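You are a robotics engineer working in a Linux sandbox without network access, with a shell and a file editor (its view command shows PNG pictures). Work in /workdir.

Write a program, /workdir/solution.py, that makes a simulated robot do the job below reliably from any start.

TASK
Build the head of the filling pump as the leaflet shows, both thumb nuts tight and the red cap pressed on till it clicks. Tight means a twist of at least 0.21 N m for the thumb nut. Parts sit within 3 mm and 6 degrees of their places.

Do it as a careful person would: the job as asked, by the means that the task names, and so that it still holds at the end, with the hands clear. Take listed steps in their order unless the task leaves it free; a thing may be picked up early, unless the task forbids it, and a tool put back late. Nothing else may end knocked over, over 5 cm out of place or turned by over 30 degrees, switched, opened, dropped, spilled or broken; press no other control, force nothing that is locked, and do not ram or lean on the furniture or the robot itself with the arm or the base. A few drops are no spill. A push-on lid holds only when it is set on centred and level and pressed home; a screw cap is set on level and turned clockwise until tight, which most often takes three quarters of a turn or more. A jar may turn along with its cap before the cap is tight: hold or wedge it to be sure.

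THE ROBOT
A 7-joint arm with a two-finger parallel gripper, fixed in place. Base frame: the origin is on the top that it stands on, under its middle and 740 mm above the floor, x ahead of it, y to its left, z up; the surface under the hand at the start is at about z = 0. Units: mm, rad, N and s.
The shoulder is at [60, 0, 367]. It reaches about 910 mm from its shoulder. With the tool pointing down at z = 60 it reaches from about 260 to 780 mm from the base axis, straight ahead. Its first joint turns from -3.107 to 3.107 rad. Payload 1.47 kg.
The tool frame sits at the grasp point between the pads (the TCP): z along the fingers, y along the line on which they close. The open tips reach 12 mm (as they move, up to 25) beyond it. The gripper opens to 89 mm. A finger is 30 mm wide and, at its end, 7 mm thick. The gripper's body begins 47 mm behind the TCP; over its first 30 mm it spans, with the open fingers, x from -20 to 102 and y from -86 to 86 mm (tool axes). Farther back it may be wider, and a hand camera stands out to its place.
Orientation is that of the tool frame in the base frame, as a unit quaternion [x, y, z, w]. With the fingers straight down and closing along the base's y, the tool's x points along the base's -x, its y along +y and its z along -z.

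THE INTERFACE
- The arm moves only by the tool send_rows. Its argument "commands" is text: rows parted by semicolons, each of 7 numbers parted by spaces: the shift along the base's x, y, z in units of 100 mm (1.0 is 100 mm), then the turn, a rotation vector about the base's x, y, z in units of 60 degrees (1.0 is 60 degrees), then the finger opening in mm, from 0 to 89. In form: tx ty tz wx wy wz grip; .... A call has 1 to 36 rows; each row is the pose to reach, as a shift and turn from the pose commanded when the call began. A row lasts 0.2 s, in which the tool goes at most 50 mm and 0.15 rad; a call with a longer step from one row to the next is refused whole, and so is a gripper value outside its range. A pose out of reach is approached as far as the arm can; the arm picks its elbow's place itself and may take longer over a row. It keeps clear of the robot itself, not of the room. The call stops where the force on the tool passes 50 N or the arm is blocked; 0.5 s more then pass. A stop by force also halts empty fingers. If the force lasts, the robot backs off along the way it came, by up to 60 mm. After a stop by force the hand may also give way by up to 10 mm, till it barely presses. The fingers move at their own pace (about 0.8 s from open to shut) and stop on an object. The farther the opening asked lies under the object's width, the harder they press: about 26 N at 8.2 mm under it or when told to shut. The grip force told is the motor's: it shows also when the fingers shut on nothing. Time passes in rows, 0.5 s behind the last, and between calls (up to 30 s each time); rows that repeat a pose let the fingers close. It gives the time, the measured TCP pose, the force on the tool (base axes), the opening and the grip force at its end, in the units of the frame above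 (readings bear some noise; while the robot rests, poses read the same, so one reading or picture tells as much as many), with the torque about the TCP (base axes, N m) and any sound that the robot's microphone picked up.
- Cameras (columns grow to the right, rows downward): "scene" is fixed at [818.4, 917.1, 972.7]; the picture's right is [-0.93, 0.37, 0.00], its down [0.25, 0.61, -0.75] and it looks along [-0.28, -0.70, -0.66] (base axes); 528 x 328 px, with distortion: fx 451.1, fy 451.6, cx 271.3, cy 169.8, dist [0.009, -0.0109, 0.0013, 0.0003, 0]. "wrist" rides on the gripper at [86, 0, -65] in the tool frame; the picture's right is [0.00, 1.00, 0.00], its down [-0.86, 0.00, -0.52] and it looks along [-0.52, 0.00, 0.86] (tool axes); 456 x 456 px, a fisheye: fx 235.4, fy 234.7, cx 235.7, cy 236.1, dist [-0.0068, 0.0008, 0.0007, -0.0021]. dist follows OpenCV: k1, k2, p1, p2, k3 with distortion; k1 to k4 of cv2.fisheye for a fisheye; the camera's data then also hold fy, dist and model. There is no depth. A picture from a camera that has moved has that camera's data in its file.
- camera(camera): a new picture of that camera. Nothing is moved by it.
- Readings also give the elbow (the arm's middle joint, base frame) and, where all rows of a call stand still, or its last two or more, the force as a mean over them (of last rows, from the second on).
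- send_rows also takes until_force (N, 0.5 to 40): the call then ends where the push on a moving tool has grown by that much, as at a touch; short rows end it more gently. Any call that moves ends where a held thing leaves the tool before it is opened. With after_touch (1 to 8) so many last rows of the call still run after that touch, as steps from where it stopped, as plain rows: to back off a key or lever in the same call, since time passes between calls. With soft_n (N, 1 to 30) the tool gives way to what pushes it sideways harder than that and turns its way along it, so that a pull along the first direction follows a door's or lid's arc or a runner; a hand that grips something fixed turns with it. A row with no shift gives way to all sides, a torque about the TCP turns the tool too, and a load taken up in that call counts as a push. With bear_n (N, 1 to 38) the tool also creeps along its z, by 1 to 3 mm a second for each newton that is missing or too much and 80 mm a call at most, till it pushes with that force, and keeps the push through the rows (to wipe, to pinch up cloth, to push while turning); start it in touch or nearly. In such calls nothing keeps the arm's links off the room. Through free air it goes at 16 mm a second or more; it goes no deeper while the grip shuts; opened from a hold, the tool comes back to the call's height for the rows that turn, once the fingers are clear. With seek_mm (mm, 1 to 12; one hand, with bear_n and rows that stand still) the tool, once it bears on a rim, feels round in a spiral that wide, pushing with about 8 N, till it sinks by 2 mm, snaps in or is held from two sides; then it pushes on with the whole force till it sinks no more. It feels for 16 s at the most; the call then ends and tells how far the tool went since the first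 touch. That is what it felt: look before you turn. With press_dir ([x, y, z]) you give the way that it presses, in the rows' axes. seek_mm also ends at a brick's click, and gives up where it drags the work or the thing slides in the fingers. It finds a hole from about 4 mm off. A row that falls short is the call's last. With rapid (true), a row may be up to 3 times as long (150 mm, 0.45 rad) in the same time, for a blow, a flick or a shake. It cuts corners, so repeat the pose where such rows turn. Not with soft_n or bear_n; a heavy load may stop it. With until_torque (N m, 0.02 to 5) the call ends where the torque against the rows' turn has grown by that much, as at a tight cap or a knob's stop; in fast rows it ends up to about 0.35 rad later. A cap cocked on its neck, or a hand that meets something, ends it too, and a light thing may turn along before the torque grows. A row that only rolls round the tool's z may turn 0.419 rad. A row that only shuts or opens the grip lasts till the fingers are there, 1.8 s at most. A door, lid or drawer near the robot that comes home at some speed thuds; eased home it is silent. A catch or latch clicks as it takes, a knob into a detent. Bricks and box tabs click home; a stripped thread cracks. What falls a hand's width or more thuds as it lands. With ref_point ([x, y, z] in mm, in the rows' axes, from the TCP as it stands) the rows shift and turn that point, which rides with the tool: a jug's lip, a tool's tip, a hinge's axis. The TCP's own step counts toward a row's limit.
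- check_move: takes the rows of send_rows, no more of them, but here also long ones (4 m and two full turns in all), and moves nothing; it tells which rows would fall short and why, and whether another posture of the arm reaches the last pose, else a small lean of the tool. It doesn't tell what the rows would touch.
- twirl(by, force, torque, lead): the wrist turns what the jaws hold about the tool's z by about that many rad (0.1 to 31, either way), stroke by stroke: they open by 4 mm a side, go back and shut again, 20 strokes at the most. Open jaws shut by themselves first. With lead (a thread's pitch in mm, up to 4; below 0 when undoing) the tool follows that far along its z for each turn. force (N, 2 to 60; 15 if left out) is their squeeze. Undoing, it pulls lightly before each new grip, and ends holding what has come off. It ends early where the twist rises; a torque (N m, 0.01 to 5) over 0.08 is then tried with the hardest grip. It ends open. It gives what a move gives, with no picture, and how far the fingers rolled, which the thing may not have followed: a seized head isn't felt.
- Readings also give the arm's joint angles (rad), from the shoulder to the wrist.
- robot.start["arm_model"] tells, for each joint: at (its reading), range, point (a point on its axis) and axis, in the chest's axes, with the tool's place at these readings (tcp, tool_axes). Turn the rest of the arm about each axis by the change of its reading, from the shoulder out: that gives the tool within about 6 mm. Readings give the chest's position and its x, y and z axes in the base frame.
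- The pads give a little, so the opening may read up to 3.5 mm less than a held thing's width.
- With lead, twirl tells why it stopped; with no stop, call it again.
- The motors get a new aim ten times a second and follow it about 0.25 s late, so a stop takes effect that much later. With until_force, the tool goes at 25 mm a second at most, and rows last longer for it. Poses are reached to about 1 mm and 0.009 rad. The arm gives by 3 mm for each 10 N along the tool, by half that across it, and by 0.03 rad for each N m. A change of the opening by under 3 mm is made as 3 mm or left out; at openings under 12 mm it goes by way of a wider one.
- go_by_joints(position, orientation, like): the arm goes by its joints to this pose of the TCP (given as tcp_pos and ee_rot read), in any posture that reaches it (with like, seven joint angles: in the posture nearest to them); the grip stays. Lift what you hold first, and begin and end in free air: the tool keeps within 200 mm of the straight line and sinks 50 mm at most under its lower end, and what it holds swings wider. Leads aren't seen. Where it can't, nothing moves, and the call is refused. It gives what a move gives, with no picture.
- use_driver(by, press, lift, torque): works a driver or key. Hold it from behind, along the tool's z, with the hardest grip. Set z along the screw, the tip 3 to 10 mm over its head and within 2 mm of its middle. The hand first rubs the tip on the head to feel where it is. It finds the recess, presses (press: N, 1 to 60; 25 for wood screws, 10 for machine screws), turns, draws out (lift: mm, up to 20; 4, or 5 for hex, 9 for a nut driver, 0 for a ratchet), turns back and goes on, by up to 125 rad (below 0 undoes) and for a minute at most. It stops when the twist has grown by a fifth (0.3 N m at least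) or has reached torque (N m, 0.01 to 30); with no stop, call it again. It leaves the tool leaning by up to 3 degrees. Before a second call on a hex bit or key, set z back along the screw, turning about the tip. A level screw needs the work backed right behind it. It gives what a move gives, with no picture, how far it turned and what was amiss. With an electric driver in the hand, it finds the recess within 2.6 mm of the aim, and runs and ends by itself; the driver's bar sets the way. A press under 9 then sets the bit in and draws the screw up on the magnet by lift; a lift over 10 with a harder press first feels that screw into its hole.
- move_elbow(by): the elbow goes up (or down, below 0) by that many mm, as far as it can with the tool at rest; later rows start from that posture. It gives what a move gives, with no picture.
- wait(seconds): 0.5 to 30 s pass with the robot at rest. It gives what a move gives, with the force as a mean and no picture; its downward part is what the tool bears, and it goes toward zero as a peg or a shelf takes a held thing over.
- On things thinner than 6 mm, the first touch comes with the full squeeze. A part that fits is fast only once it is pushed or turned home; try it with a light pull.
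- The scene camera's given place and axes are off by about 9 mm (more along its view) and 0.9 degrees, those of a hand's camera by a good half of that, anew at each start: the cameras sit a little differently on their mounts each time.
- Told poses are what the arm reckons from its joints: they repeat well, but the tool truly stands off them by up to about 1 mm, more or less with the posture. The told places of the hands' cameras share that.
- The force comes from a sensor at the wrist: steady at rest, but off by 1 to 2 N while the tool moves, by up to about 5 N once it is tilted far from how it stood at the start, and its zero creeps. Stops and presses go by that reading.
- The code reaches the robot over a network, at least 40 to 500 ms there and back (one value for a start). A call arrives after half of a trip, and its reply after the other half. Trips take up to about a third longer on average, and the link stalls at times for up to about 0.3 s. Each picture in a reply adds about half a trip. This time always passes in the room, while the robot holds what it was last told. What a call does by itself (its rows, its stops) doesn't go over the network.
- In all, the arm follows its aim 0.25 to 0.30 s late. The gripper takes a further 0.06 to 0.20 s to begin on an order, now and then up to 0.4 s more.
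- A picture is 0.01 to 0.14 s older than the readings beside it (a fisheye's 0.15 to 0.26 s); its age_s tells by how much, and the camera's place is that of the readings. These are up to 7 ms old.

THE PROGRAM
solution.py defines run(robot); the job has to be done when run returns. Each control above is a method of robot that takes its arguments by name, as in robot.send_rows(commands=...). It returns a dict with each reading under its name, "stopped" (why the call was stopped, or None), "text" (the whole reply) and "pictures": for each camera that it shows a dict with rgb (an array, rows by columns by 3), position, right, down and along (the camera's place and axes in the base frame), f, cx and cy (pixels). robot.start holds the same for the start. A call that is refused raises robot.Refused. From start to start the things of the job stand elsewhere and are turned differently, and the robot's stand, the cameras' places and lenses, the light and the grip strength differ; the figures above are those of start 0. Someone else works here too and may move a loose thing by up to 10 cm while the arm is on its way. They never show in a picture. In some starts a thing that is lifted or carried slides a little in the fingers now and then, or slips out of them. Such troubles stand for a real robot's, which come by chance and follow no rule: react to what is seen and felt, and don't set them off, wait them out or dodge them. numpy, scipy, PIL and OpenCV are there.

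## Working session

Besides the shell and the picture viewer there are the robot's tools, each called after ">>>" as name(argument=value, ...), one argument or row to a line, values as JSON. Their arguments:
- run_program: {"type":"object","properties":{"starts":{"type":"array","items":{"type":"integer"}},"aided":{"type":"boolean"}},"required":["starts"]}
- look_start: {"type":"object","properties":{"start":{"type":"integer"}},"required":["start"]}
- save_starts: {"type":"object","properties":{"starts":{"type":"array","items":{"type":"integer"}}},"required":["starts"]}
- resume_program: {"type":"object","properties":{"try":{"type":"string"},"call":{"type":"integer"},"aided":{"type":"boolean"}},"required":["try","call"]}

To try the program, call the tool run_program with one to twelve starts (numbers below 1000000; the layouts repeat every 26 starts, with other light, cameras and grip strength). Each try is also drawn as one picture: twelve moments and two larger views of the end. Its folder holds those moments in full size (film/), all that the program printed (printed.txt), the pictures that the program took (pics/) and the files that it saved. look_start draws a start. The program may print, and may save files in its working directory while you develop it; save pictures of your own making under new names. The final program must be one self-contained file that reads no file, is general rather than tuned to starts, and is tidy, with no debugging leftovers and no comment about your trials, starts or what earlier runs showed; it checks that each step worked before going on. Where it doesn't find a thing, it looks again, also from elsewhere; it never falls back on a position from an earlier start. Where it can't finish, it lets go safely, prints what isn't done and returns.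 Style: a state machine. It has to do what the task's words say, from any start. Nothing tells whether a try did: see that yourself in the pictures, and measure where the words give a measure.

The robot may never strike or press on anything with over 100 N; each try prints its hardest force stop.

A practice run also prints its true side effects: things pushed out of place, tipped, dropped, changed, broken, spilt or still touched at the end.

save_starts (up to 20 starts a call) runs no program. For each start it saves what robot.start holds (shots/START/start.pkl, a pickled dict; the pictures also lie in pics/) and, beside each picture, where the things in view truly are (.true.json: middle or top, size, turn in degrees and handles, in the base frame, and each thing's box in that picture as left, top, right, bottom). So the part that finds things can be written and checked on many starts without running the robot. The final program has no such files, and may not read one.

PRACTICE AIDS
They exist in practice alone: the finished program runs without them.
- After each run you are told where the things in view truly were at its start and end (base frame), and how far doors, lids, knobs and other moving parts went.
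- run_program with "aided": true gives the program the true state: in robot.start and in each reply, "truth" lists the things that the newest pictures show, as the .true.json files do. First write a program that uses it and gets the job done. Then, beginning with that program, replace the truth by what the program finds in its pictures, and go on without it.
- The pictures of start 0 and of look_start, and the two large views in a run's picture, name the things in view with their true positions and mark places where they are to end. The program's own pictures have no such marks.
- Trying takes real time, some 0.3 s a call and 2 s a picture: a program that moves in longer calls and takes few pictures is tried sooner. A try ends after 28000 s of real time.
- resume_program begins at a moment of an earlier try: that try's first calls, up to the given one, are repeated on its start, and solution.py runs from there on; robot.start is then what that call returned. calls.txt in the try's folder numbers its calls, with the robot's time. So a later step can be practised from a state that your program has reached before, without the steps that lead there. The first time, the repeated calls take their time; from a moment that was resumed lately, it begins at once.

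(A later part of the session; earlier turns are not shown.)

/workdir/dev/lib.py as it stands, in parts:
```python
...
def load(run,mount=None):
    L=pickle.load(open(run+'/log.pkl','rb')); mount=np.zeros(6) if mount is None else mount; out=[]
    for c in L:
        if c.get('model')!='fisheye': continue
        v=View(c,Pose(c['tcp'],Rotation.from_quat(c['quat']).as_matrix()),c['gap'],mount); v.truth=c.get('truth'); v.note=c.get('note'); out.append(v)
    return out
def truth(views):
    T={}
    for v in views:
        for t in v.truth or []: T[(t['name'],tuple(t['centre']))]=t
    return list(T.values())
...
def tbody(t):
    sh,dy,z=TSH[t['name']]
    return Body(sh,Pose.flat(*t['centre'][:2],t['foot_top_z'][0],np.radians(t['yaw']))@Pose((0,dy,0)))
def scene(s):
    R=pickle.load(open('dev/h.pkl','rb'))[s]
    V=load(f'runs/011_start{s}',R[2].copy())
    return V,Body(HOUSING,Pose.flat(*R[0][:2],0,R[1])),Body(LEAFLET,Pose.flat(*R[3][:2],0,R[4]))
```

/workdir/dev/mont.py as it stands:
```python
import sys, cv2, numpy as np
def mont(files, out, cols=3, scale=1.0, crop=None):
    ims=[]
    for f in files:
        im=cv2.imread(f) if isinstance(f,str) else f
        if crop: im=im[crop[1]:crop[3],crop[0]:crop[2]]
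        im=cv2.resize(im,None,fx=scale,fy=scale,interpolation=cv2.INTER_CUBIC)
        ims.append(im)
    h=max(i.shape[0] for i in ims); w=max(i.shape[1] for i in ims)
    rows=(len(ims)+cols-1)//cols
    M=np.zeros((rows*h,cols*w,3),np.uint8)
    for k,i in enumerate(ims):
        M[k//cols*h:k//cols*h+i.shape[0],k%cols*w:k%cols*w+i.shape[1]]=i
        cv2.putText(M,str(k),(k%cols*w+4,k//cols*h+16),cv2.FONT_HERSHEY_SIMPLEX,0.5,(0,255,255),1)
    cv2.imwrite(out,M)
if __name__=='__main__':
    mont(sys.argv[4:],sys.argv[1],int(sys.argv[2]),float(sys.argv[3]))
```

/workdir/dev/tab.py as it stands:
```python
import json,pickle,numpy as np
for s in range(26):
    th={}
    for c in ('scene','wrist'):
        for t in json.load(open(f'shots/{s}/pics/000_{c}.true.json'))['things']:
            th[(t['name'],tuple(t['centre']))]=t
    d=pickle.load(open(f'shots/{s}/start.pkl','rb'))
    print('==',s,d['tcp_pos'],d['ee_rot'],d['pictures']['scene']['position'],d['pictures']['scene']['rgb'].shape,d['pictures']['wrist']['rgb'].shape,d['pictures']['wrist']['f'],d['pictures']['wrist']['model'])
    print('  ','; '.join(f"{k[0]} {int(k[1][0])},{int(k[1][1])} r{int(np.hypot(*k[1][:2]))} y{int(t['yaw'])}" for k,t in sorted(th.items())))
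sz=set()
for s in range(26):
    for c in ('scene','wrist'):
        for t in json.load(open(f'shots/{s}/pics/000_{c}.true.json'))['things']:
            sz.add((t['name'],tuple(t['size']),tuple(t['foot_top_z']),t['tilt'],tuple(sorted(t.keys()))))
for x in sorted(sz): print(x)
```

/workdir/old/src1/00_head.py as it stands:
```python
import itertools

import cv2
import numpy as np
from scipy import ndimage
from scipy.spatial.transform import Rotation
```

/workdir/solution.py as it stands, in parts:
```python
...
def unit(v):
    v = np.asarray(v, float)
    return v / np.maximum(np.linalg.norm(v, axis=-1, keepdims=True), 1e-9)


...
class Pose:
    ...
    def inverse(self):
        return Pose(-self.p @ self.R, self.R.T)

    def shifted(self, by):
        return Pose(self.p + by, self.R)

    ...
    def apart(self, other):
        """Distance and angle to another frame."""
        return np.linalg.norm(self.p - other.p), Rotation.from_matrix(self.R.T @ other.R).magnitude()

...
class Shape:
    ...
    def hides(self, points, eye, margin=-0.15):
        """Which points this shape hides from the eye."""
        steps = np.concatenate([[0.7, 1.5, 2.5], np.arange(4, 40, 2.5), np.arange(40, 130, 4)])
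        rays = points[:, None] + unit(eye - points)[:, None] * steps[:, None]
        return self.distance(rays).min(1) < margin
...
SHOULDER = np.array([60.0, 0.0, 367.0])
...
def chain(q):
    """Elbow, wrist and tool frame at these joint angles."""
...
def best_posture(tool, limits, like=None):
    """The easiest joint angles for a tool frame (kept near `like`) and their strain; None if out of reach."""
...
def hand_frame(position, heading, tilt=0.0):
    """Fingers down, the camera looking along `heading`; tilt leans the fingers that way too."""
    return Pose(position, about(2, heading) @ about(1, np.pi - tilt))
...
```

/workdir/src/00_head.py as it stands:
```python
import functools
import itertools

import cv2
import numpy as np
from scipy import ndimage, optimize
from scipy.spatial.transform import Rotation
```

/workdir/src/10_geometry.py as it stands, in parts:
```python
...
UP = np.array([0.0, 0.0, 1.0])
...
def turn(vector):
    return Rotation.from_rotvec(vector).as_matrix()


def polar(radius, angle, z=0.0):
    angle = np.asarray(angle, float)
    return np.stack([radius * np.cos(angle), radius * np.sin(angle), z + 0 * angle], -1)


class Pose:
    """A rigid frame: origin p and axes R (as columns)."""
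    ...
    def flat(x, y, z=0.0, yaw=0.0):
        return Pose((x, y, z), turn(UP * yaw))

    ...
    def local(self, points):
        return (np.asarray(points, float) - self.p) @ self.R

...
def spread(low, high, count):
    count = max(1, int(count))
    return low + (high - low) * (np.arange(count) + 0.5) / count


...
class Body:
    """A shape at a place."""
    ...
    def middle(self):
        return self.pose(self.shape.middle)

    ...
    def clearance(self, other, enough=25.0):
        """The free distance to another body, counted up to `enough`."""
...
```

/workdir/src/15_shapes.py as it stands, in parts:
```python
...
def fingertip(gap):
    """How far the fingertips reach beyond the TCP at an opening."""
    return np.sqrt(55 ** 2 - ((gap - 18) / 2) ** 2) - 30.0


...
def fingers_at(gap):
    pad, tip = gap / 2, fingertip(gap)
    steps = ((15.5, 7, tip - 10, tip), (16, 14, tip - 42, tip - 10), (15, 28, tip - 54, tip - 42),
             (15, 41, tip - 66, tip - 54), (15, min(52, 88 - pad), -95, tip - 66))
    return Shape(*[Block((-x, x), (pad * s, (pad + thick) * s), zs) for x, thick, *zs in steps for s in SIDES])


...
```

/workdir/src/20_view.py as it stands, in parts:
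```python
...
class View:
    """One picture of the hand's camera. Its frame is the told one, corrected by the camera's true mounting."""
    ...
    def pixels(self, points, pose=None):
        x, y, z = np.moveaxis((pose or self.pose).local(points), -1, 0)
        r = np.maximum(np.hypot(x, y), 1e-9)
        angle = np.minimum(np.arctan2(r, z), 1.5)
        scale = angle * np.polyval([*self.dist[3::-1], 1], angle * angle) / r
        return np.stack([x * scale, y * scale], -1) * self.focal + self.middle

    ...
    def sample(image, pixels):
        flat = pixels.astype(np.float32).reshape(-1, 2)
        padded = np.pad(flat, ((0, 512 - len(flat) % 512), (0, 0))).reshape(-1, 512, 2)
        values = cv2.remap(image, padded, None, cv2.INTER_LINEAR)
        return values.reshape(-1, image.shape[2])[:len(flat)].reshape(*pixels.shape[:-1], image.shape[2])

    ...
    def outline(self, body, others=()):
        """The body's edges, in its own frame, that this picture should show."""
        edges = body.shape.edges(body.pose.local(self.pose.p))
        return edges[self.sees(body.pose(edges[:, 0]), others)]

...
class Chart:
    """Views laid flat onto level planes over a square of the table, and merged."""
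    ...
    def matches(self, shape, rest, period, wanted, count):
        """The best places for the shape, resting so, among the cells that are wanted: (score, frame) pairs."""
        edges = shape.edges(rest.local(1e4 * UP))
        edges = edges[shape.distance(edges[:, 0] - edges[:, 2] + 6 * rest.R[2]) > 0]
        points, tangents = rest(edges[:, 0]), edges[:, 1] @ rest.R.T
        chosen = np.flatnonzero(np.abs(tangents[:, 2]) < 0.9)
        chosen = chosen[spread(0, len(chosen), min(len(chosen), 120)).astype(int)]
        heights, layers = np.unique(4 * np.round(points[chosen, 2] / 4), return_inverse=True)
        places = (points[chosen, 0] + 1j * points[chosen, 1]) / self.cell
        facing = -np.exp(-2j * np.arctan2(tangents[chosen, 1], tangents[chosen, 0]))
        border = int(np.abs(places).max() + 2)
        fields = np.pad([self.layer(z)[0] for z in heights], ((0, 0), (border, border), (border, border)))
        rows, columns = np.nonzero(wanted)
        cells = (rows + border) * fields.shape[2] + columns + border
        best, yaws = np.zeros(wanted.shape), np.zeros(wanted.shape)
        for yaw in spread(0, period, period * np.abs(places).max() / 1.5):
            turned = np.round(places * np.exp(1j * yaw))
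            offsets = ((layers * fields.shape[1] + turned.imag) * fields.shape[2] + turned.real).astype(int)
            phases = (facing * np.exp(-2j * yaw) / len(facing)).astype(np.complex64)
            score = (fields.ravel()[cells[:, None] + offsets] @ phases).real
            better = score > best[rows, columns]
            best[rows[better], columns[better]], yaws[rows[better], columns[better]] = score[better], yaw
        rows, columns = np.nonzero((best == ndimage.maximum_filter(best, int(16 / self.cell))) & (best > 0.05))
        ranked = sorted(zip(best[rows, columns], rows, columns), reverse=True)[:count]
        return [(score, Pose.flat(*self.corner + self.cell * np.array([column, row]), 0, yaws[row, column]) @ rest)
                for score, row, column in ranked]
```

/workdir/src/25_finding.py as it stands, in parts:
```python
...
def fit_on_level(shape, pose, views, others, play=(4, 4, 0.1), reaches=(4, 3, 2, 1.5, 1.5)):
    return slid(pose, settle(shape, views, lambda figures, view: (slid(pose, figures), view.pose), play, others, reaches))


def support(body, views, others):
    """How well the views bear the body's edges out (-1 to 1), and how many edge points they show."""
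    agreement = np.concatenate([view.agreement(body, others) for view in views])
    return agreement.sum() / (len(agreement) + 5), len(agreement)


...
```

```bash
cd /workdir; cat > src/17_parts.py <<'E'
# ---------------------------------------------------------------- the parts

QUARTER = np.pi / 2
PAD_HALF = 15.0

# Fingers closing along `yaw` on an upright line at x, y that reaches over zs, where the part is that wide.
Pinch = collections.namedtuple("Pinch", "x y yaw width zs cost", defaults=[0.0])
# The tool's frame in the part's.
Grip = collections.namedtuple("Grip", "tool width cost")


class Kind:
    """A sort of part: how it looks, how it may lie and how it may be held.

    folds: how often it repeats in a full turn, 0 if it is round. tint: the logarithms of its brightness,
    red to green and blue to green against the table's, then how far brightness and hue may stray.
    tumbles: the turns that bring it from upright to its other ways of lying.
    """

    def __init__(self, name, shape, folds, tint, pinches=(), tumbles=(), reversible=False, painted=None):
        self.name, self.shape, self.folds, self.tint, self.pinches = name, shape, folds, tint, pinches
        self.painted = painted or shape
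        self.height = shape.wire[:, 2].max()
        self.spins = [Pose.flat(0, 0, 0, yaw) for yaw in np.linspace(0, 2 * np.pi, folds or 24, endpoint=False)]
        reverse = Pose(self.height * UP, turn([0, np.pi, 0]))
        self.alike = self.spins + [reverse @ spin for spin in self.spins if reversible]
        self.rests = [self.resting(turn(tumble)) for tumble in [(0, 0, 0), *tumbles]]

    def resting(self, axes):
        points = self.shape.wire @ axes.T
        return Pose(-np.append((points.min(0) + points.max(0))[:2] / 2, points[:, 2].min()), axes)

    def likeness(self, colour):
        red, green, blue = np.moveaxis(np.log(colour + 0.02), -1, 0)
        bright, warm, cold, stray, hue_stray = self.tint
        return np.exp(-0.5 * ((((red + green + blue) / 3 - bright) / stray) ** 2
                              + ((red - green - warm) ** 2 + (blue - green - cold) ** 2) / hue_stray ** 2))

    @functools.cached_property
    def grips(self):
        """All ways to put the pads on it, the surest first."""
        grips = []
        for pinch, side, pitch in itertools.product(self.pinches, (0, np.pi) if self.folds else (0,),
                                                    np.radians(np.arange(-170, 181, 10))):
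            frame = Pose.flat(pinch.x, pinch.y, 0, pinch.yaw + side - QUARTER)
            axes = turn([0, np.pi - pitch, 0])
            line = spread(*pinch.zs, 2 * np.ptp(pinch.zs))[:, None] * UP
            dip = PAD_HALF * abs(axes[2, 0]) * np.sign(-axes[2, 2])
            end = pinch.zs[0] if abs(pitch) <= QUARTER else pinch.zs[1]
            for aside, inset in itertools.product(np.arange(-15, 15.1, 1.5), (1.5, 4.5, 9.0, 14.0)):
                tips = Pose((aside, 0, end + dip - inset * np.sign(axes[2, 2])), axes)
                x, _, z = tips.local(line).T
                pressed = (np.abs(x) < PAD_HALF - 1) & (z < -0.5) & (z > -28)
                if pressed.sum() >= 9:
                    cost = pinch.cost + 20 / min(pressed.sum(), 32) + 0.03 * abs(x[pressed].mean())
                    tool = frame @ tips @ Pose(-fingertip(pinch.width) * UP)
                    grips.append(Grip(tool, pinch.width, cost))
        return sorted(grips, key=lambda grip: grip.cost)


class Part(Body):
    def __init__(self, kind, pose):
        super().__init__(kind.shape, pose)
        self.kind = kind


ON_SIDE, ON_END, OVER = (QUARTER, 0, 0), (0, QUARTER, 0), (np.pi, 0, 0)
BLOCK_KIND = Kind("pin block", PIN_BLOCK, 2, (-0.8, -0.04, 0.06, 0.3, 0.1))
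PIN_KIND = Kind("roller pin", PIN, 0, (0.0, -0.02, 0.03, 1.0, 0.08), [Pinch(0, 0, 0, 10, (16, 43))],
                [ON_SIDE], reversible=True)
ROLLER_KIND = Kind("roller", ROLLER, 0, (0.2, 0.02, -0.05, 0.3, 0.06), [Pinch(0, 0, 0, 26, (0, 22))],
                   [ON_SIDE], reversible=True)
STAR_KIND = Kind("rotor star", STAR, 3, (-0.65, -0.44, 0.47, 0.6, 0.2), [Pinch(0, 0, 0, 24, (8, 18))], [OVER])
TRACK_KIND = Kind("curved track", TRACK, 1, (-0.85, 0.0, 0.02, 0.35, 0.1),
                  [Pinch(*polar(49, a)[:2], a, 16, (28, 58), 2 * abs(a - QUARTER))
                   for a in QUARTER + np.array([0, -0.4, 0.4, -0.8, 0.8])], [ON_SIDE], reversible=True)
GUIDE_KIND = Kind("tube guide", GUIDE, 2, (-0.45, -0.55, -0.36, 0.6, 0.2),
                  [Pinch(0, 0, QUARTER, 18, (14, 42)), Pinch(0, 0, 0, 70, (14, 42), 0.3)], [ON_SIDE, OVER, ON_END])
COVER_KIND = Kind("cover", COVER, 2, (-0.28, 0.44, -0.49, 0.6, 0.2),
                  [Pinch(0, 41, 0, 12, (6, 20)), Pinch(0, 41, QUARTER, 28, (6, 20), 0.5)], painted=LUGS)
NUT_KIND = Kind("thumb nut", NUT, 0, (0.0, -0.01, 0.03, 1.0, 0.07), [Pinch(0, 0, 0, 28.5, (0, 16))],
                [ON_SIDE], reversible=True)
CAP_KIND = Kind("red cap", CAP, 0, (-0.45, 0.72, -0.04, 0.6, 0.22), [Pinch(0, 0, 0, 22, (0, 16.5))], [ON_SIDE, OVER])

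# A part's place in the housing's frame, and the height of its foot where it first meets its guides.
Step = collections.namedtuple("Step", "kind seat rim")
STEPS = [
    *[Step(PIN_KIND, Pose(polar(SOCKET_RADIUS, a, 75)), 86) for a in SOCKETS],
    *[Step(ROLLER_KIND, Pose(polar(SOCKET_RADIUS, a, 86)), 119) for a in SOCKETS],
    Step(STAR_KIND, Pose((0, 0, 108)), 149),
    Step(TRACK_KIND, Pose((0, 0, DECK)), 150.5),
    Step(GUIDE_KIND, Pose((0, FRAME_Y, DECK)), 78.5),
    Step(COVER_KIND, Pose((0, 0, 128)), 150.5),
    *[Step(NUT_KIND, Pose((x, 0, 141)), 150.5) for x in STUDS],
    Step(CAP_KIND, Pose((0, 0, 145)), 149),
]
E
sed -i 's/^import functools/import collections\nimport functools/' src/00_head.py
cat >> src/25_finding.py <<'E'


def belief(part, views, others):
    """From 0 to about 0.8: how well the views show this part here, by its edges and its colour."""
    painted, colours = Body(part.kind.painted, part.pose), []
    for view in views:
        edges = view.outline(painted, others)
        colours.append(view.sample(view.rgb, view.pixels(part.pose(edges[:, 0] - 3 * edges[:, 2]))) / view.ground)
    likeness = part.kind.likeness(np.concatenate(colours))
    return support(part, views, others)[0] * np.clip(0.25 + 1.5 * likeness.sum() / (len(likeness) + 1), 0, 1)


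def search(kind, rest, chart, others, count):
    """The likeliest places of a part that rests so, as (belief, part) pairs."""
    painted = rest(kind.painted.wire)
    edges, colour, seen = chart.layer(4 * np.round(painted[:, 2].max() / 4))
    cue = ndimage.uniform_filter(kind.likeness(colour) * np.abs(edges), int(2 * kind.painted.radius / chart.cell))
    period = 2 * np.pi if abs(rest.R[2, 2]) < 0.9 else 2 * np.pi / kind.folds if kind.folds else 0
    wanted = cue >= np.sort(cue, None)[-min(cue.size, 8000 if period else 60000)]
    parts = [Part(kind, fit_on_level(kind.shape, pose, chart.views, others))
             for _, pose in chart.matches(kind.shape, rest, period, wanted, count)]
    return [(belief(part, chart.views, others), part) for part in parts]
E
sed -i 's/min(len(chosen), 120)/min(len(chosen), 80)/' src/20_view.py
cat > dev/t11.py <<'E'
exec(open('dev/lib.py').read())
KN={'pump roller':ROLLER_KIND,'rotor star':STAR_KIND,'curved track':TRACK_KIND,'tube guide':GUIDE_KIND,'pump cover':COVER_KIND,'thumb nut':NUT_KIND,'shaft cap':CAP_KIND,'pin block':BLOCK_KIND}
for s in eval(sys.argv[1]):
    V,H,Lf=scene(s); big=[H,Lf,Body(STAND)]; T=truth(V); t0=time.time()
    ch=Chart(V,(250,0),800,2.0,big); line=''
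    for n,k in KN.items():
        tb=[tbody(t) for t in T if t['name']==n]
        f=sorted(search(k,k.rests[0],ch,big,len(tb)+4),key=lambda x:-x[0])
        line+=' | '+n.split()[-1][:3]+'%d'%len(tb)
        for b,p in f[:len(tb)+1]:
            d=min(np.linalg.norm(p.pose.p-x.pose.p) for x in tb)
            near=min(T,key=lambda t:np.linalg.norm(p.middle[:2]-t['centre'][:2])); dn=np.linalg.norm(p.middle[:2]-near['centre'][:2])
            line+=' %.2f'%b+('*' if d<6 else '(%s)'%near['name'].split()[-1][:3] if dn<40 else '')
    print(s,'%.0fs'%(time.time()-t0),line)
E
python dev/t11.py "range(26,32)" > /tmp/a.txt & python dev/t11.py "range(32,38)"; wait; cat /tmp/a.txt
```

```text
32 14s  | rol3 0.72* 0.71* 0.54* 0.28 | sta1 0.57* 0.16(sta) | tra1 0.76* 0.18(tra) | gui1 0.50* 0.04 | cov1 0.52* 0.08 | nut2 0.56* 0.44* 0.44 | cap1 0.63* 0.14(rol) | blo1 0.67* 0.36
33 15s  | rol3 0.71* 0.67* 0.58* 0.44 | sta1 0.59* 0.18 | tra1 0.78* 0.37(tra) | gui1 0.54* 0.11 | cov1 0.50* 0.07 | nut2 0.57* 0.38* 0.35(rol) | cap1 0.73* 0.13(rol) | blo1 0.76* 0.27
34 14s  | rol3 0.66* 0.55* 0.53* 0.41 | sta1 0.62* 0.18 | tra1 0.79* 0.37(tra) | gui1 0.55* 0.08 | cov1 0.51* 0.15 | nut2 0.51* 0.48* 0.31(rol) | cap1 0.80* 0.12(rol) | blo1 0.79* 0.50
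35 15s  | rol3 0.68* 0.66* 0.64* 0.26(nut) | sta1 0.51* 0.14 | tra1 0.12 0.10 | gui1 0.55* 0.04 | cov1 0.50* 0.13 | nut2 0.61* 0.52* 0.36 | cap1 0.67* 0.11(rol) | blo1 0.35 0.25
36 14s  | rol3 0.61* 0.46(rol) 0.44(rol) 0.23(nut) | sta1 0.48* 0.12(sta) | tra1 0.79* 0.33(tra) | gui1 0.54* 0.16 | cov1 0.44* 0.13 | nut2 0.49* 0.47* 0.30(rol) | cap1 0.75* 0.12(rol) | blo1 0.52 0.51
37 14s  | rol3 0.70* 0.56* 0.56* 0.33(nut) | sta1 0.53* 0.15(sta) | tra1 0.78* 0.34(tra) | gui1 0.52* 0.11 | cov1 0.53* 0.12 | nut2 0.67* 0.66* 0.34(rol) | cap1 0.70* 0.12(rol) | blo1 0.73* 0.46
26 14s  | rol3 0.68* 0.68* 0.32* 0.31 | sta1 0.53* 0.08 | tra1 0.12 0.12 | gui1 0.61* 0.13 | cov1 0.41* 0.11(lea) | nut2 0.49* 0.35* 0.34(rol) | cap1 0.69* 0.13(rol) | blo1 0.52 0.30
27 15s  | rol3 0.59* 0.58* 0.57* 0.26 | sta1 0.50* 0.11(sta) | tra1 0.74* 0.29(tra) | gui1 0.47* 0.10 | cov1 0.48* 0.15 | nut2 0.55* 0.54* 0.34 | cap1 0.61* 0.10(rol) | blo1 0.46 0.46
28 13s  | rol3 0.64* 0.58* 0.56* 0.27 | sta1 0.46* 0.13(sta) | tra1 0.72* 0.23 | gui1 0.44* 0.20(gui) | cov1 0.45* 0.08 | nut2 0.54* 0.39 0.25 | cap1 0.67* 0.14(rol) | blo1 0.74* 0.51
29 14s  | rol3 0.75* 0.58* 0.53* 0.19(nut) | sta1 0.49* 0.15(sta) | tra1 0.70* 0.29(tra) | gui1 0.46* 0.19(gui) | cov1 0.37* 0.05 | nut2 0.59(rol) 0.49* 0.44* | cap1 0.70* 0.14(rol) | blo1 0.63* 0.29
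30 13s  | rol3 0.64* 0.62* 0.58* 0.29 | sta1 0.53* 0.09 | tra1 0.16 0.10 | gui1 0.50* 0.04 | cov1 0.44* 0.29 | nut2 0.50* 0.40* 0.35 | cap1 0.69* 0.13(rol) | blo1 0.36 0.22
31 14s  | rol3 0.71* 0.69* 0.66* 0.35 | sta1 0.56* 0.17(sta) | tra1 0.75* 0.11 | gui1 0.51* 0.11 | cov1 0.47* 0.08 | nut2 0.50* 0.47* 0.38(rol) | cap1 0.67* 0.14(rol) | blo1 0.72* 0.46
```

```bash
cd /workdir; python - <<'E'
s=open('src/25_finding.py').read()
a=s.index('def belief(')
s=s[:a]+'''def belief(part, views, others):
    """From 0 to about 0.8: how well the views show this part here, by its edges and its colour."""
    kind, colours = part.kind, []
    for view in views:
        edges = view.outline(Body(kind.painted, part.pose), others)
        pixels = view.pixels(part.pose([edges[:, 0] - 3 * edges[:, 2], edges[:, 0] + 16 * edges[:, 2]]))
        colours.append(view.sample(view.rgb, pixels) / view.ground)
    likeness = kind.likeness(np.concatenate(colours, 1))
    inside, around = likeness.sum(1) / (likeness.shape[1] + 1)
    blurred = max(0, around - max(0.45, kind.likeness(np.ones(3))))
    return support(part, views, others)[0] * np.clip(0.25 + 1.5 * inside, 0, 1) * max(0, 1 - 3 * blurred)


def search(kind, rest, chart, others, count):
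    """The likeliest places of a part that rests so, as (belief, part) pairs."""
    edges, colour, _ = chart.layer(4 * np.round(rest(kind.painted.wire)[:, 2].max() / 4))
    cue = ndimage.uniform_filter(kind.likeness(colour) * np.abs(edges), int(2 * kind.painted.radius / chart.cell))
    period = 2 * np.pi if abs(rest.R[2, 2]) < 0.9 else 2 * np.pi / kind.folds if kind.folds else 0
    if kind.shape.radius > 30:
        cue[1::2] = cue[:, 1::2] = 0
    wanted = cue > max(0.01, np.sort(cue, None)[-min(cue.size, 20000 if period else 80000)])
    parts = [Part(kind, fit_on_level(kind.shape, pose, chart.views, others))
             for _, pose in chart.matches(kind.shape, rest, period, wanted, count)]
    return [(belief(part, chart.views, others), part) for part in parts]
'''
open('src/25_finding.py','w').write(s)
E
python dev/t11.py "range(26,32)" > /tmp/a.txt & python dev/t11.py "range(32,38)"; wait; cat /tmp/a.txt
```

```text
32 15s  | rol3 0.72* 0.71* 0.51* 0.26 | sta1 0.57* 0.16(sta) | tra1 0.76* 0.30(tra) | gui1 0.50* 0.04 | cov1 0.52* 0.08(cov) | nut2 0.55* 0.44* 0.44 | cap1 0.63* 0.10(cov) | blo1 0.67* 0.41
33 16s  | rol3 0.71* 0.67* 0.58* 0.43 | sta1 0.59* 0.18 | tra1 0.78* 0.29(tra) | gui1 0.54* 0.10(gui) | cov1 0.50* 0.04(cov) | nut2 0.57* 0.38* 0.36(rol) | cap1 0.73* 0.09(cov) | blo1 0.76* 0.48
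34 16s  | rol3 0.66* 0.55* 0.53* 0.23(nut) | sta1 0.62* 0.18 | tra1 0.79* 0.35(tra) | gui1 0.55* 0.12(gui) | cov1 0.51* 0.15 | nut2 0.51* 0.48* 0.33(rol) | cap1 0.80* 0.09(cov) | blo1 0.79* 0.51
35 17s  | rol3 0.68* 0.66* 0.64* 0.26(nut) | sta1 0.51* 0.14 | tra1 0.75* 0.37(tra) | gui1 0.55* 0.33(gui) | cov1 0.50* 0.13 | nut2 0.61* 0.52* 0.36 | cap1 0.67* 0.09 | blo1 0.72* 0.35
36 16s  | rol3 0.61* 0.46(rol) 0.44(rol) 0.23(nut) | sta1 0.48* 0.11(sta) | tra1 0.79* 0.33(tra) | gui1 0.41* 0.33(gui) | cov1 0.44* 0.15 | nut2 0.49* 0.47* 0.38(rol) | cap1 0.75* 0.13 | blo1 0.71* 0.39
37 16s  | rol3 0.70* 0.56* 0.54* 0.33(nut) | sta1 0.53* 0.15(sta) | tra1 0.78* 0.26 | gui1 0.52* 0.06 | cov1 0.53* 0.05(cov) | nut2 0.67* 0.66* 0.34(rol) | cap1 0.70* 0.08 | blo1 0.73* 0.56(pin)
26 16s  | rol3 0.68* 0.68* 0.32* 0.31 | sta1 0.53* 0.08 | tra1 0.75* 0.36(tra) | gui1 0.61* 0.08 | cov1 0.40* 0.04(cov) | nut2 0.49* 0.35* 0.34(rol) | cap1 0.69* 0.07(cov) | blo1 0.71* 0.42
27 16s  | rol3 0.59* 0.58* 0.57* 0.26 | sta1 0.50* 0.12(sta) | tra1 0.74* 0.29(tra) | gui1 0.47* 0.09 | cov1 0.48* 0.15 | nut2 0.55* 0.54* 0.32(rol) | cap1 0.61* 0.10(cov) | blo1 0.78* 0.45
28 17s  | rol3 0.64* 0.58* 0.56* 0.27 | sta1 0.46* 0.13(sta) | tra1 0.72* 0.29(tra) | gui1 0.44* 0.20(gui) | cov1 0.45* 0.06 | nut2 0.54* 0.39 0.36(rol) | cap1 0.67* 0.11 | blo1 0.74* 0.26
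29 16s  | rol3 0.75* 0.58* 0.53* 0.19(nut) | sta1 0.49* 0.15(sta) | tra1 0.70* 0.29(tra) | gui1 0.46* 0.19(gui) | cov1 0.37* 0.04(cov) | nut2 0.59(rol) 0.49* 0.44* | cap1 0.70* 0.09 | blo1 0.63* 0.17
30 17s  | rol3 0.64* 0.62* 0.51* 0.29 | sta1 0.53* 0.09 | tra1 0.78* 0.41(tra) | gui1 0.50* 0.09 | cov1 0.44* 0.30 | nut2 0.50* 0.40* 0.36(rol) | cap1 0.69* 0.11(cov) | blo1 0.75* 0.34
31 16s  | rol3 0.71* 0.69* 0.66* 0.21 | sta1 0.56* 0.17(sta) | tra1 0.75* 0.34(tra) | gui1 0.51* 0.11 | cov1 0.47* 0.08 | nut2 0.50* 0.47* 0.38(rol) | cap1 0.67* 0.10(cov) | blo1 0.72* 0.52(pin)
```

```bash
cd /workdir; grep -n "twirl\|press\|snap" runs/010_start20/printed.txt | cut -c1-420 | head -14; cat dev/e7.py | head -30; python -c "
import pickle
d=pickle.load(open('shots/0/start.pkl','rb')); print(d.keys()); print(d['arm_model']['range'])"; python dev/tab.py | grep == | awk '{print $3,$4,$5,$6,$7,$8,$9}' | tr '\n' ';'
```

```text
1:twirl 499.6 [355.2, -16.5, 165.8] [0.834, 0.552, 0.005, 0.005] F [-0.3, -1.0, -0.1] T [0.14, -0.04, 0.01] gap 42.9 0.2 the twist at the wrist rose to the torque asked for {'mean force': [-0.35, -0.98, -0.18], 'fingers rolled': 4.119, 'strokes': 5}
22:twirl 598.4 [355.3, 115.7, 166.1] [0.0, 1.0, 0.004, -0.004] F [0.1, -0.6, -0.4] T [0.09, 0.02, 0.0] gap 43.2 0.0  {'mean force': [0.03, -0.56, -0.43], 'fingers rolled': 20.42, 'strokes': 7}
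42:press 626.3 [355.5, 49.5, 174.7] [0.705, 0.71, 0.003, 0.001] F [-0.4, -0.7, -0.4] T [0.1, -0.05, 0.0] gap 21.6 23.5 stopped in row 4: the force on the tool changed by as much as was aske {}
43:press 628.6 [355.8, 48.6, 163.8] [0.705, 0.709, 0.004, 0.001] F [-4.0, -5.3, 11.5] T [0.09, 0.04, 0.01] gap 21.6 23.5  {}
44:press 631.0 [355.5, 49.2, 160.0] [0.705, 0.709, 0.003, -0.001] F [-2.3, -0.9, 3.7] T [0.27, -0.02, -0.01] gap 21.6 22.9 stopped in row 8: the force on the tool changed by as much as was aske {'heard': 'snap'}
def run(robot):
    a=Bot(robot); r=np.radians; u=lambda t:np.array([np.cos(t),np.sin(t)])
    try:
        for k in range(2):
            a.last=robot.twirl(by=12,lead=1.25,torque=0.3); brief('twirl',a.last); print(a.last['text'][-300:])
            if a.last['fingers rolled']<11: break
        a.grip=42; a.go(a.p,a.R); a.hand(15); 
        brief('check',a.rows([(np.zeros(3),np.array([0,0,-0.02*k]),15) for k in range(1,9)],until_torque=0.3))
        brief('still',a.hand(15))
        a.release(34)
        z=a.pick([541,-347],r(150),28,5)
        place2(a,H(-66,0),r(270),z+151,z+140,force=6)
        a.pic(tag='on')
        for k in range(2):
            a.last=robot.twirl(by=31,lead=1.5,torque=0.3); brief('twirl',a.last); print(a.last['text'][-300:])
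            if a.last['fingers rolled']<30: break
        a.release(34)
        z=a.pick([462,-338],r(150),22,4)
        place2(a,H(0,0),r(270),z+151,z+145,force=6)
        for f in (12,20,30):
            brief('press',a.dz(-16,2,until_force=f))
        a.release(22)
    finally: a.save()
dict_keys(['stopped', 'text', 'time_s', 'tcp_pos', 'ee_rot', 'ft_force', 'torque', 'finger_gap', 'finger_force', 'joint angles', 'elbow', 'chest position', 'chest axes', 'pictures', 'arm_model'])
[[-3.05433, 3.05433], [-2.02458, 2.05949], [-3.05433, 3.05433], [-0.05236, 3.15905], [-3.05433, 3.05433], [-1.65806, 3.10669], [-3.05433, 3.05433]]
[383.2, -259.6, 393.9] [0.0, 1.0, 0.0, 0.0];[349.0, 160.9, 384.7] [-0.001, 1.0, 0.0, 0.0];[368.2, -16.0, 438.4] [0.001, 1.0, 0.001, 0.001];[341.5, 364.9, 369.6] [0.0, 1.0, 0.0, 0.0];[385.7, -5.3, 436.0] [0.0, 1.0, 0.0, 0.0];[432.9, -163.7, 346.2] [0.0, 1.0, 0.0, 0.0];[374.4, 115.4, 415.9] [0.001, 1.0, 0.0, 0.0];[379.5, 97.9, 413.8] [0.0, 1.0, 0.0, 0.0];[408.9, 215.8, 372.5] [-0.001, 1.0, 0.0, 0.0];[461.6, -31.9, 337.9] [0.002, 1.0, -0.001, -0.001];[409.9, -230.7, 332.2] [-0.001, 1.0, -0.002, 0.001];[446.2, -123.0, 368.0] [-0.001, 1.0, 0.0, 0.0];[118.7, 423.2, 348.4] [0.0, 1.0, 0.0, 0.0];[458.1, -64.0, 367.2] [-0.001, 1.0, 0.0, -0.001];[402.9, 204.0, 349.2] [0.0, 1.0, -0.001, 0.0];[419.1, 204.8, 365.4] [0.001, 1.0, 0.0, -0.001];[437.1, -177.1, 408.6] [0.0, 1.0, 0.0, -0.001];[450.7, -12.3, 346.7] [0.0, 1.0, 0.0, 0.0];[425.1, 85.7, 388.4] [0.0, 1.0, 0.0, 0.0];[400.2, -133.8, 382.5] [0.0, 1.0, 0.001, -0.001];[367.9, -37.9, 395.2] [0.001, 1.0, 0.001, 0.0];[472.4, 27.0, 363.5] [0.0, 1.0, -0.001, 0.001];[390.4, 18.9, 426.8] [0.0, 1.0, 0.001, -0.001];[365.2, 141.5, 401.6] [0.0, 1.0, 0.0, 0.0];[378.1, -266.9, 401.2] [0.0, 1.0, 0.0, 0.0];[368.7, 151.5, 437.6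] [-0.001, 1.0, 0.002, 0.0];
```

```bash
cd /workdir
cat > src/40_arm.py <<'E'
# ---------------------------------------------------------------- the controls

class Stuck(Exception):
    """A move could not be planned or did not get where it should."""


def between(a, b, share):
    twist = Rotation.from_matrix(b.R @ a.R.T).as_rotvec()
    return Pose(a.p + share * (b.p - a.p), turn(share * twist) @ a.R)


class Arm:
    """The robot's controls in terms of frames, and its latest readings."""

    def __init__(self, robot):
        self.robot = robot
        self.limits = np.array(robot.start["arm_model"]["range"])
        self.mount = np.zeros(6)
        self.note(robot.start)
        self.opening = self.gap
        self.first_view = View(robot.start["pictures"]["wrist"], self.tool, self.gap, self.mount)
        self.camera = self.tool.inverse() @ self.first_view.told

    def note(self, reply):
        self.tool = Pose(reply["tcp_pos"], Rotation.from_quat(reply["ee_rot"]).as_matrix())
        self.gap, self.joints = reply["finger_gap"], np.array(reply["joint angles"])
        self.stopped, self.heard = reply["stopped"] or "", str(reply.get("heard") or "")
        return reply

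    def look(self):
        return View(self.robot.camera(camera="wrist")["pictures"]["wrist"], self.tool, self.gap, self.mount)

    def send(self, frames, **options):
        rows = [[*(frame.p - self.tool.p) / 100,
                 *Rotation.from_matrix(frame.R @ self.tool.R.T).as_rotvec() * 3 / np.pi, self.opening]
                for frame in frames]
        self.note(self.robot.send_rows(commands="; ".join(" ".join(f"{v:.5f}" for v in row) for row in rows), **options))

    def move(self, target, step=15.0, **options):
        """Goes straight to the target, by `step` mm a row. True unless it was stopped or fell short."""
        distance, angle = self.tool.apart(target)
        count = int(max(distance / step, angle / 0.06)) + 1
        frames = [between(self.tool, target, (i + 1) / count) for i in range(count)]
        for first in range(0, count, 36):
            self.send(frames[first:first + 36], **options)
            if self.stopped:
                return False
        return self.tool.apart(target)[0] < 4

    def trim(self, target):
        """Takes out what a move left between the tool and its target."""
        for _ in range(2):
            distance, angle = self.tool.apart(target)
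            if distance > 0.3 or angle > 0.006:
                self.move(target, 3.0, until_force=8)

    def fingers(self, opening):
        self.opening = float(np.clip(opening, 0, 89))
        self.send([self.tool] * 2)

    def swing(self, joints):
        target = chain(joints)[2]
        self.note(self.robot.go_by_joints(position=target.p.tolist(), like=joints.tolist(),
                                          orientation=Rotation.from_matrix(target.R).as_quat().tolist()))
        return not self.stopped and self.tool.apart(target)[0] < 8

    def twirl(self, **options):
        reply = self.note(self.robot.twirl(**options))
        self.opening = self.gap
        return reply["text"]
E
cat > src/50_planner.py <<'E'
# ---------------------------------------------------------------- planning

PICK_ROOM = 12.0
RELEASE_ROOM = 8.0
LIFT = 75.0
TRAVEL_ROOM = 20.0

# A place of the tool at a part: the frames from there out to free air, and the joint angles at their end.
Stance = collections.namedtuple("Stance", "cost way joints")
Plan = collections.namedtuple("Plan", "cost grip pick")


def tilt_cost(tool):
    tilt = np.pi - tool.lean
    return 1.2 * tilt ** 2 if tilt < 1.45 else np.inf


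def bearing(point):
    return np.arctan2(point[1] - SHOULDER[1], point[0] - SHOULDER[0])


def ring_frame(angle, radius=390.0, tilt=-0.3):
    """High over the table, with the camera on the outer side."""
    return hand_frame(SHOULDER * [1, 1, 0] + polar(radius, angle, 345), angle + np.pi, tilt)


class Planner:
    """Finds postures and ways that keep the hand, the arm and a load clear of these bodies."""

    def __init__(self, arm, bodies):
        self.arm, self.bodies, self.strains = arm, bodies, {}

    def hand_room(self, tool, gap, bodies, load=None, enough=12.0):
        """Free distance round the hand; a load is a body in the tool's frame."""
        pieces = [(Body(fingers_at(round(gap)), tool), 0), (Body(PALM, tool), 4), (Body(CAMERA, tool), 4)]
        if load:
            pieces.append((Body(load.shape, tool @ load.pose), 0))
        for body in bodies:
            if body.distance(tool((0, 0, -90))) < 230 + enough:
                for piece, padding in pieces:
                    enough = piece.clearance(body, enough + padding) - padding
        return enough

    @staticmethod
    def headroom(tool, gap):
        """How far the hand stays over the table."""
        return min(tool(fingers_at(round(gap)).wire)[:, 2].min(), tool(PALM.wire)[:, 2].min() - 6,
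                   tool(CAMERA.wire)[:, 2].min() - 6)

    def arm_room(self, joints):
        elbow, wrist, _ = chain(joints)
        points = np.linspace(elbow, wrist, 10)
        return min(points[:, 2].min(), *(body.distance(points).min() for body in self.bodies)) - 50

    def strain_at(self, tool):
        key = (*np.round(tool.p / 12), *np.round(tool.R[:, ::2].ravel() * 30))
        if key not in self.strains:
            self.strains[key] = best_posture(tool, self.arm.limits)[1]
        return self.strains[key]

    def ways_out(self, tool, rise, sideways):
        yield [tool, tool.shifted(rise * UP)]
        if sideways:
            for length, angle in itertools.product((45, 90, 140), (0, 0.5, -0.5, 1.0, -1.0)):
                aside = polar(length, bearing(tool.p) + angle, 6)
                yield [tool, tool.shifted(6 * UP), tool.shifted(aside), tool.shifted(aside + rise * UP)]

    def stance(self, tool, grip, part, bodies, rise, bound):
        """What it costs to work at this tool frame. With `part` given, that part is picked up there."""
        gap = grip.width + (PICK_ROOM if part else RELEASE_ROOM)
        cost = tilt_cost(tool)
        headroom = self.headroom(tool, grip.width) if cost < bound else 0
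        if headroom < 1.2:
            return None
        cost += 0.4 * max(0, 4 - headroom) + 0.5 * self.strain_at(tool)
        room = self.hand_room(tool, gap, bodies) if cost < bound else 0
        if room < 1.5:
            return None
        cost += 2 / room - 2 / 12
        if part and any(body.hides(part.middle[None], tool(self.arm.camera.p))[0] for body in bodies):
            cost += 1.0
        joints = best_posture(tool, self.arm.limits)[0]
        if cost >= bound or joints is None or self.arm_room(joints) < 0:
            return None
        load = part and Body(part.shape, tool.inverse() @ part.pose)
        beside = [body for body in bodies if body.shape is not PIN_BLOCK or not part or part.shape is not PIN]
        for way in self.ways_out(tool, rise, part and Body(STAND).distance(tool.p) < 160):
            frames = [between(a, b, share) for a, b in itertools.pairwise(way) for share in (0.25, 0.5, 0.75, 1)]
            end = best_posture(way[-1], self.arm.limits, joints)[0]
            if (end is not None and np.abs(end - joints).max() < 0.9 and self.arm_room(end) > 0
                    and all(self.hand_room(frame, gap, beside, load, 2.0) > 1.4 for frame in frames)
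                    and (len(way) == 2 or all(self.hand_room(frame, gap, [part], None, 2.0) > 1 for frame in frames))
                    and self.hand_room(way[-1], gap, bodies, load) > 8):
                return Stance(cost + 0.4 * (len(way) - 2), way, end)
        return None

    def best_stance(self, tools, grip, part, rise, bound=np.inf):
        best, bodies = None, [body for body in self.bodies if body is not part]
        for tool in sorted(tools, key=lambda tool: tilt_cost(tool) + 0.5 * self.strain_at(tool)
                           if tilt_cost(tool) < bound else np.inf):
            stance = self.stance(tool, grip, part, bodies, rise, best.cost - 0.02 if best else bound)
            best = stance or best
        return best

    def put(self, grip, places, rise, bound=np.inf):
        return self.best_stance([place @ grip.tool for place in places], grip, None, rise, bound)

    def plan(self, part, places, rise, avoid=()):
        """The best grip by which the part can be picked up and also brought to one of the places."""
        kind, best, tried = part.kind, None, 0
        starts = [part.pose @ alike for alike in kind.alike]
        putting = Planner(self.arm, [body for body in self.bodies if body is not part])
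        ways = np.array([grip.tool.R[:, 2] for grip in kind.grips])
        floors = np.array([grip.cost for grip in kind.grips])
        for frames in (starts, places):
            tilts = np.arccos(np.clip(-ways @ np.array([frame.R[2] for frame in frames]).T, -1, 1)).min(1)
            floors += np.where(tilts < 1.45, 1.2 * tilts ** 2, np.inf)
        for index in np.argsort(floors, kind="stable"):
            grip, bound = kind.grips[index], best.cost - 0.1 if best else 12.0
            if floors[index] >= bound or tried > 40 and best:
                break
            if self.hand_room(grip.tool, grip.width + PICK_ROOM, [Body(kind.shape)], None, 2.0) < 1:
                continue
            tools = [tool for tool in (start @ grip.tool for start in starts)
                     if not any(tool.apart(other)[0] < 15 and tool.apart(other)[1] < 0.3 for other in avoid)]
            pick = self.best_stance(tools, grip, part, LIFT, bound - grip.cost)
            put = pick and putting.put(grip, places, rise, bound - grip.cost - pick.cost)
            tried += bool(best or pick)
            if put:
                best = Plan(grip.cost + pick.cost + put.cost, grip, pick)
        return best

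    def route(self, goal, gap, load):
        """Postures to pass through, joint by joint, from the arm's present one to the goal."""
        start, limits = self.arm.joints, self.arm.limits

        def room(joints):
            tool = chain(joints)[2]
            lowest = (tool @ load.pose)(load.shape.wire)[:, 2].min() if load else np.inf
            return min(self.hand_room(tool, gap, self.bodies, load, TRAVEL_ROOM), self.headroom(tool, gap), lowest,
                       self.arm_room(joints) + TRAVEL_ROOM)

        ends = [(chain(joints)[2].p, room(joints)) for joints in (start, goal)]

        def passable(a, b):
            for joints in np.linspace(a, b, int(np.abs(b - a).max() / 0.05) + 4)[1:-1]:
                place = chain(joints)[2].p
                needed = min(free - 2 + 0.2 * np.linalg.norm(place - end) for end, free in ends)
                if room(joints) < min(needed, TRAVEL_ROOM - 1):
                    return False
            return True

        def raised(joints, height):
            tool = chain(joints)[2]
            return best_posture(tool.shifted(max(0, height - tool.p[2]) * UP), limits, joints)[0]

        def drawn_in(joints, height):
            tool = chain(joints)[2]
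            return best_posture(Pose(ring_frame(bearing(tool.p)).p * [1, 1, 0] + height * UP, tool.R), limits, joints)[0]

        routes = [[start, goal]]
        for height, detour in itertools.product((170, 230, 290, 360), (raised, drawn_in)):
            first, last = detour(start, height), detour(goal, height)
            routes += [[start, first, goal], [start, last, goal], [start, first, last, goal]]
        for route in routes:
            if all(stop is not None for stop in route) and all(passable(a, b) for a, b in itertools.pairwise(route)):
                return [joints for a, b in itertools.pairwise(route) if np.abs(b - a).max() > 0.005
                        for joints in np.linspace(a, b, int(np.abs(b - a)[:6].max() / 1.1) + 2)[1:]]
        raise Stuck("no clear way")

    def vantage(self, spot, distance, gap, used):
        """Joint angles from which the camera looks down on the spot, from elsewhere than the eyes used so far."""
        around = spot + np.concatenate([polar(radius, spread(0, 2 * np.pi, 8)) for radius in (15, 50, 100)])
        choices = []
        for heading, tilt in itertools.product(spread(0, 2 * np.pi, 12), (-0.3, 0.0, 0.35, 0.7)):
            frame = hand_frame((0, 0, 0), heading, tilt)
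            camera = frame @ self.arm.camera
            ray = camera.R @ unit([0, -0.25, 1])
            eye = spot - distance * ray
            tool = frame.shifted(eye - camera.p)
            joints, effort = best_posture(tool, self.arm.limits)
            if joints is not None:
                hidden = np.any([body.hides(around, eye) for body in self.bodies], axis=0).mean()
                again = sum(np.exp(-np.linalg.norm(eye - other) / 120) for other in used)
                choices.append((0.5 * effort + 2 * (1 + ray[2]) + 3 * hidden + 3 * again, tool, joints))
        for _, tool, joints in sorted(choices, key=lambda choice: choice[0]):
            if self.hand_room(tool, gap, self.bodies, None, 30.0) > 25 and self.arm_room(joints) > 10:
                return joints
        return None
E
cat > dev/t12.py <<'E'
exec(open('dev/lib.py').read())
import json
KN={'roller pin':PIN_KIND,'pump roller':ROLLER_KIND,'rotor star':STAR_KIND,'curved track':TRACK_KIND,'tube guide':GUIDE_KIND,'pump cover':COVER_KIND,'thumb nut':NUT_KIND,'shaft cap':CAP_KIND,'pin block':BLOCK_KIND}
class Rb: pass
t0=time.time(); print({k.name:len(k.grips) for k in KN.values()},time.time()-t0)
for s in eval(sys.argv[1]):
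    V,H,Lf=scene(s); T=truth(V)
    rb=Rb(); rb.start=pickle.load(open(f'shots/{s%26}/start.pkl','rb')); arm=Arm(rb)
    loose=[Part(KN[t['name']],tbody(t).pose) for t in T if t['name']!='leaflet']; fitted=[]
    line=''
    for st in STEPS:
        c=[p for p in loose if p.kind is st.kind]
        if not c: continue
        p=c[0]; t0=time.time()
        pl=Planner(arm,[H,Lf,Body(STAND)]+loose+fitted)
        seat=H.pose@st.seat
        plan=pl.plan(p,[seat@a for a in st.kind.alike],175-st.seat.p[2])
        loose.remove(p); fitted.append(Part(st.kind,seat))
        if plan:
            g=plan.grip; w=plan.pick.way
            line+=' | %s c%.1f t%d x%.0f z%.0f%s %.0fs'%(st.kind.name.split()[-1][:3],plan.cost,np.degrees(np.pi-w[0].lean),g.tool.local((0,0,10))[0],g.tool((0,0,fingertip(g.width)))[2],'S' if len(w)>2 else '',time.time()-t0)
        else: line+=' | %s NONE %.0fs'%(st.kind.name,time.time()-t0)
    print(s,line,flush=True)
E
timeout 500 python dev/t12.py "range(26,29)" > /tmp/a.txt & timeout 500 python dev/t12.py "range(29,32)"; wait; cat /tmp/a.txt
```

```text
{'roller pin': 1940, 'roller': 1632, 'rotor star': 680, 'curved track': 20440, 'tube guide': 7936, 'cover': 3032, 'thumb nut': 988, 'red cap': 1048, 'pin block': 0} 2.4469313621520996
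29  | pin c0.8 t0 x0 z20 2s | pin c0.8 t0 x0 z20 3s | pin c0.8 t0 x0 z20 2s | rol c2.3 t40 x-10 z14 7s | rol c1.4 t0 x-0 z4 4s | rol c1.1 t9 x1 z7 11s | sta c1.9 t0 x12 z10 1s | tra c0.8 t0 x0 z42 4s | gui c2.3 t39 x-15 z28 4s | cov c0.9 t0 x-41 z8 0s | nut c2.0 t0 x-2 z4S 46s | nut c0.9 t0 x-0 z4 1s | cap c1.0 t0 x-0 z4 1s
30  | pin c0.8 t0 x0 z20 2s | pin c0.8 t0 x0 z20 2s | pin c0.8 t0 x0 z20 1s | rol c0.7 t0 x-0 z4 0s | rol c1.6 t0 x-3 z18 5s | rol c1.0 t9 x1 z7 4s | sta c1.9 t0 x12 z10 2s | tra c0.9 t0 x0 z42 1s | gui c2.1 t9 x4 z26 26s | cov c0.9 t0 x-41 z8 0s | nut c0.9 t0 x-0 z4 0s | nut c0.9 t0 x-0 z4 1s | cap c0.9 t0 x-0 z4 1s
{'roller pin': 1940, 'roller': 1632, 'rotor star': 680, 'curved track': 20440, 'tube guide': 7936, 'cover': 3032, 'thumb nut': 988, 'red cap': 1048, 'pin block': 0} 2.634342670440674
26  | pin c0.8 t0 x0 z20 2s | pin c0.8 t0 x0 z20 3s | pin c0.8 t0 x0 z20 1s | rol c0.7 t0 x-0 z4 1s | rol c0.7 t0 x-0 z4 1s | roller NONE 209s | sta c1.9 t0 x12 z10 2s | tra c0.8 t0 x0 z42 1s | gui c1.0 t0 x0 z16 7s | cov c0.9 t0 x-41 z8 0s | nut c0.9 t0 x-0 z4 0s | thumb nut NONE 180s | cap c0.9 t0 x-0 z4 1s
```

```bash
cd /workdir; pkill -f t12.py; python - <<'E'
s=open('src/17_parts.py').read()
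a=s.index('        grips = []\n'); b=s.index('class Part(Body)')
s=s[:a]+'''        grips, steepest = [], 180 if any(rest.R[2, 2] < -0.9 for rest in self.rests) else 90
        for pinch, side, pitch in itertools.product(self.pinches, (0, np.pi) if self.folds else (0,),
                                                    np.radians(np.arange(-steepest, steepest + 1, 10))):
            frame = Pose.flat(pinch.x, pinch.y, 0, pinch.yaw + side - QUARTER)
            axes = turn([0, np.pi - pitch, 0])
            line = spread(*pinch.zs, 2 * np.ptp(pinch.zs))[:, None] * UP
            end, inward = (pinch.zs[0], 1) if abs(pitch) < QUARTER + 0.01 else (pinch.zs[1], -1)
            asides = PAD_HALF * abs(np.cos(pitch)) - np.array([3.5, 5.5, 8.5, 11.5])
            for aside, inset in itertools.product([0, *asides, *-asides], (2.0, 4.5, 9.0)):
                tips = Pose((aside, 0, end + inward * (inset + PAD_HALF * abs(np.sin(pitch)))), axes)
                x, _, z = tips.local(line).T
                pressed = (np.abs(x) < PAD_HALF - 1) & (z < -0.5) & (z > -28)
                if pressed.sum() >= 9:
                    cost = pinch.cost + 20 / min(pressed.sum(), 32) + 0.03 * abs(x[pressed].mean())
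                    grips.append(Grip(frame @ tips @ Pose(-fingertip(pinch.width) * UP), pinch.width, cost))
        return sorted(grips, key=lambda grip: grip.cost)


'''+s[b:]
open('src/17_parts.py','w').write(s)
E
cat > dev/t13.py <<'E'
exec(open('dev/t12.py').read().split('for s in eval')[0])
s=26
V,H,Lf=scene(s); T=truth(V)
rb=Rb(); rb.start=pickle.load(open(f'shots/{s%26}/start.pkl','rb')); arm=Arm(rb)
loose=[Part(KN[t['name']],tbody(t).pose) for t in T if t['name']!='leaflet']
p=[p for p in loose if p.kind is ROLLER_KIND][2]; print(H.pose.local(p.pose.p))
pl=Planner(arm,[H,Lf,Body(STAND)]+[l for l in loose if l is not p])
p.pose=Pose(p.pose.p,H.pose.R)
for g in p.kind.grips[:1]+[g for g in p.kind.grips if abs(np.pi-g.tool.lean-0.35)<0.02][:2]:
  for sp in p.kind.spins[::6]:
    tool=p.pose@sp@g.tool; t0=time.time()
    print(H.pose.local(tool.p),H.pose.R.T@tool.R[:,0],[round(pl.hand_room(tool,38,[b]),1) for b in pl.bodies[:2]],pl.hand_room(tool,38,pl.bodies[2:]),pl.headroom(tool,26),pl.strain_at(tool),time.time()-t0, pl.stance(tool,g,p,pl.bodies,75,10) is not None)
E
python dev/t13.py
```

```text
{'roller pin': 405, 'roller': 329, 'rotor star': 276, 'curved track': 4330, 'tube guide': 3332, 'cover': 588, 'thumb nut': 203, 'red cap': 425, 'pin block': 0} 0.36176109313964844
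[-83.3   99.14   0.  ]
[-83.3   99.14  26.85] [-0.  1. -0.] [np.float64(-0.5), 12.0] 12.0 1.9999999999999964 0.011179372636956238 0.01926708221435547 False
[-83.3   99.14  26.85] [-1.  0. -0.] [np.float64(-25.2), 12.0] 12.0 1.9999999999999964 0.012888538032230194 0.008536100387573242 False
[-83.3   99.14  26.85] [ 0. -1. -0.] [np.float64(-7.3), 12.0] 12.0 1.9999999999999964 0.11073920538036688 0.008846282958984375 False
[-83.3   99.14  26.85] [ 1. -0. -0.] [np.float64(-25.2), 12.0] 12.0 1.9999999999999964 0.10560866280354399 0.011309623718261719 False
[-83.3  105.05  30.49] [-0.    0.94 -0.34] [np.float64(-1.4), np.float64(-4.0)] 12.0 1.8289899283371653 0.011817412464738507 0.009525060653686523 False
[-89.21  99.14  30.49] [-0.94 -0.   -0.34] [np.float64(-17.5), 12.0] 12.0 1.8289899283371653 0.013708030294105604 0.007820367813110352 False
[-83.3   93.24  30.49] [ 0.   -0.94 -0.34] [np.float64(-20.5), 12.0] 12.0 1.8289899283371653 0.1805382878071975 0.008160591125488281 False
[-77.4   99.14  30.49] [ 0.94  0.   -0.34] [np.float64(-27.8), 12.0] 10.887406964542818 1.8289899283371653 0.1680354741185138 0.008301734924316406 False
[-83.3   93.24  30.49] [-0.    0.94  0.34] [np.float64(-14.7), 12.0] 12.0 1.8289899283371653 0.19618079134891298 0.008328676223754883 False
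[-77.4   99.14  30.49] [-0.94 -0.    0.34] [np.float64(-27.8), 12.0] 10.887406964542812 1.8289899283371653 0.2109094103695809 0.00830984115600586 False
[-83.3  105.05  30.49] [ 0.   -0.94  0.34] [np.float64(-1.4), 12.0] 12.0 1.8289899283371653 0.1495439768226275 0.009405851364135742 False
[-89.21  99.14  30.49] [0.94 0.   0.34] [np.float64(-17.5), 12.0] 12.0 1.8289899283371653 0.1472392176636872 0.006535530090332031 False
```

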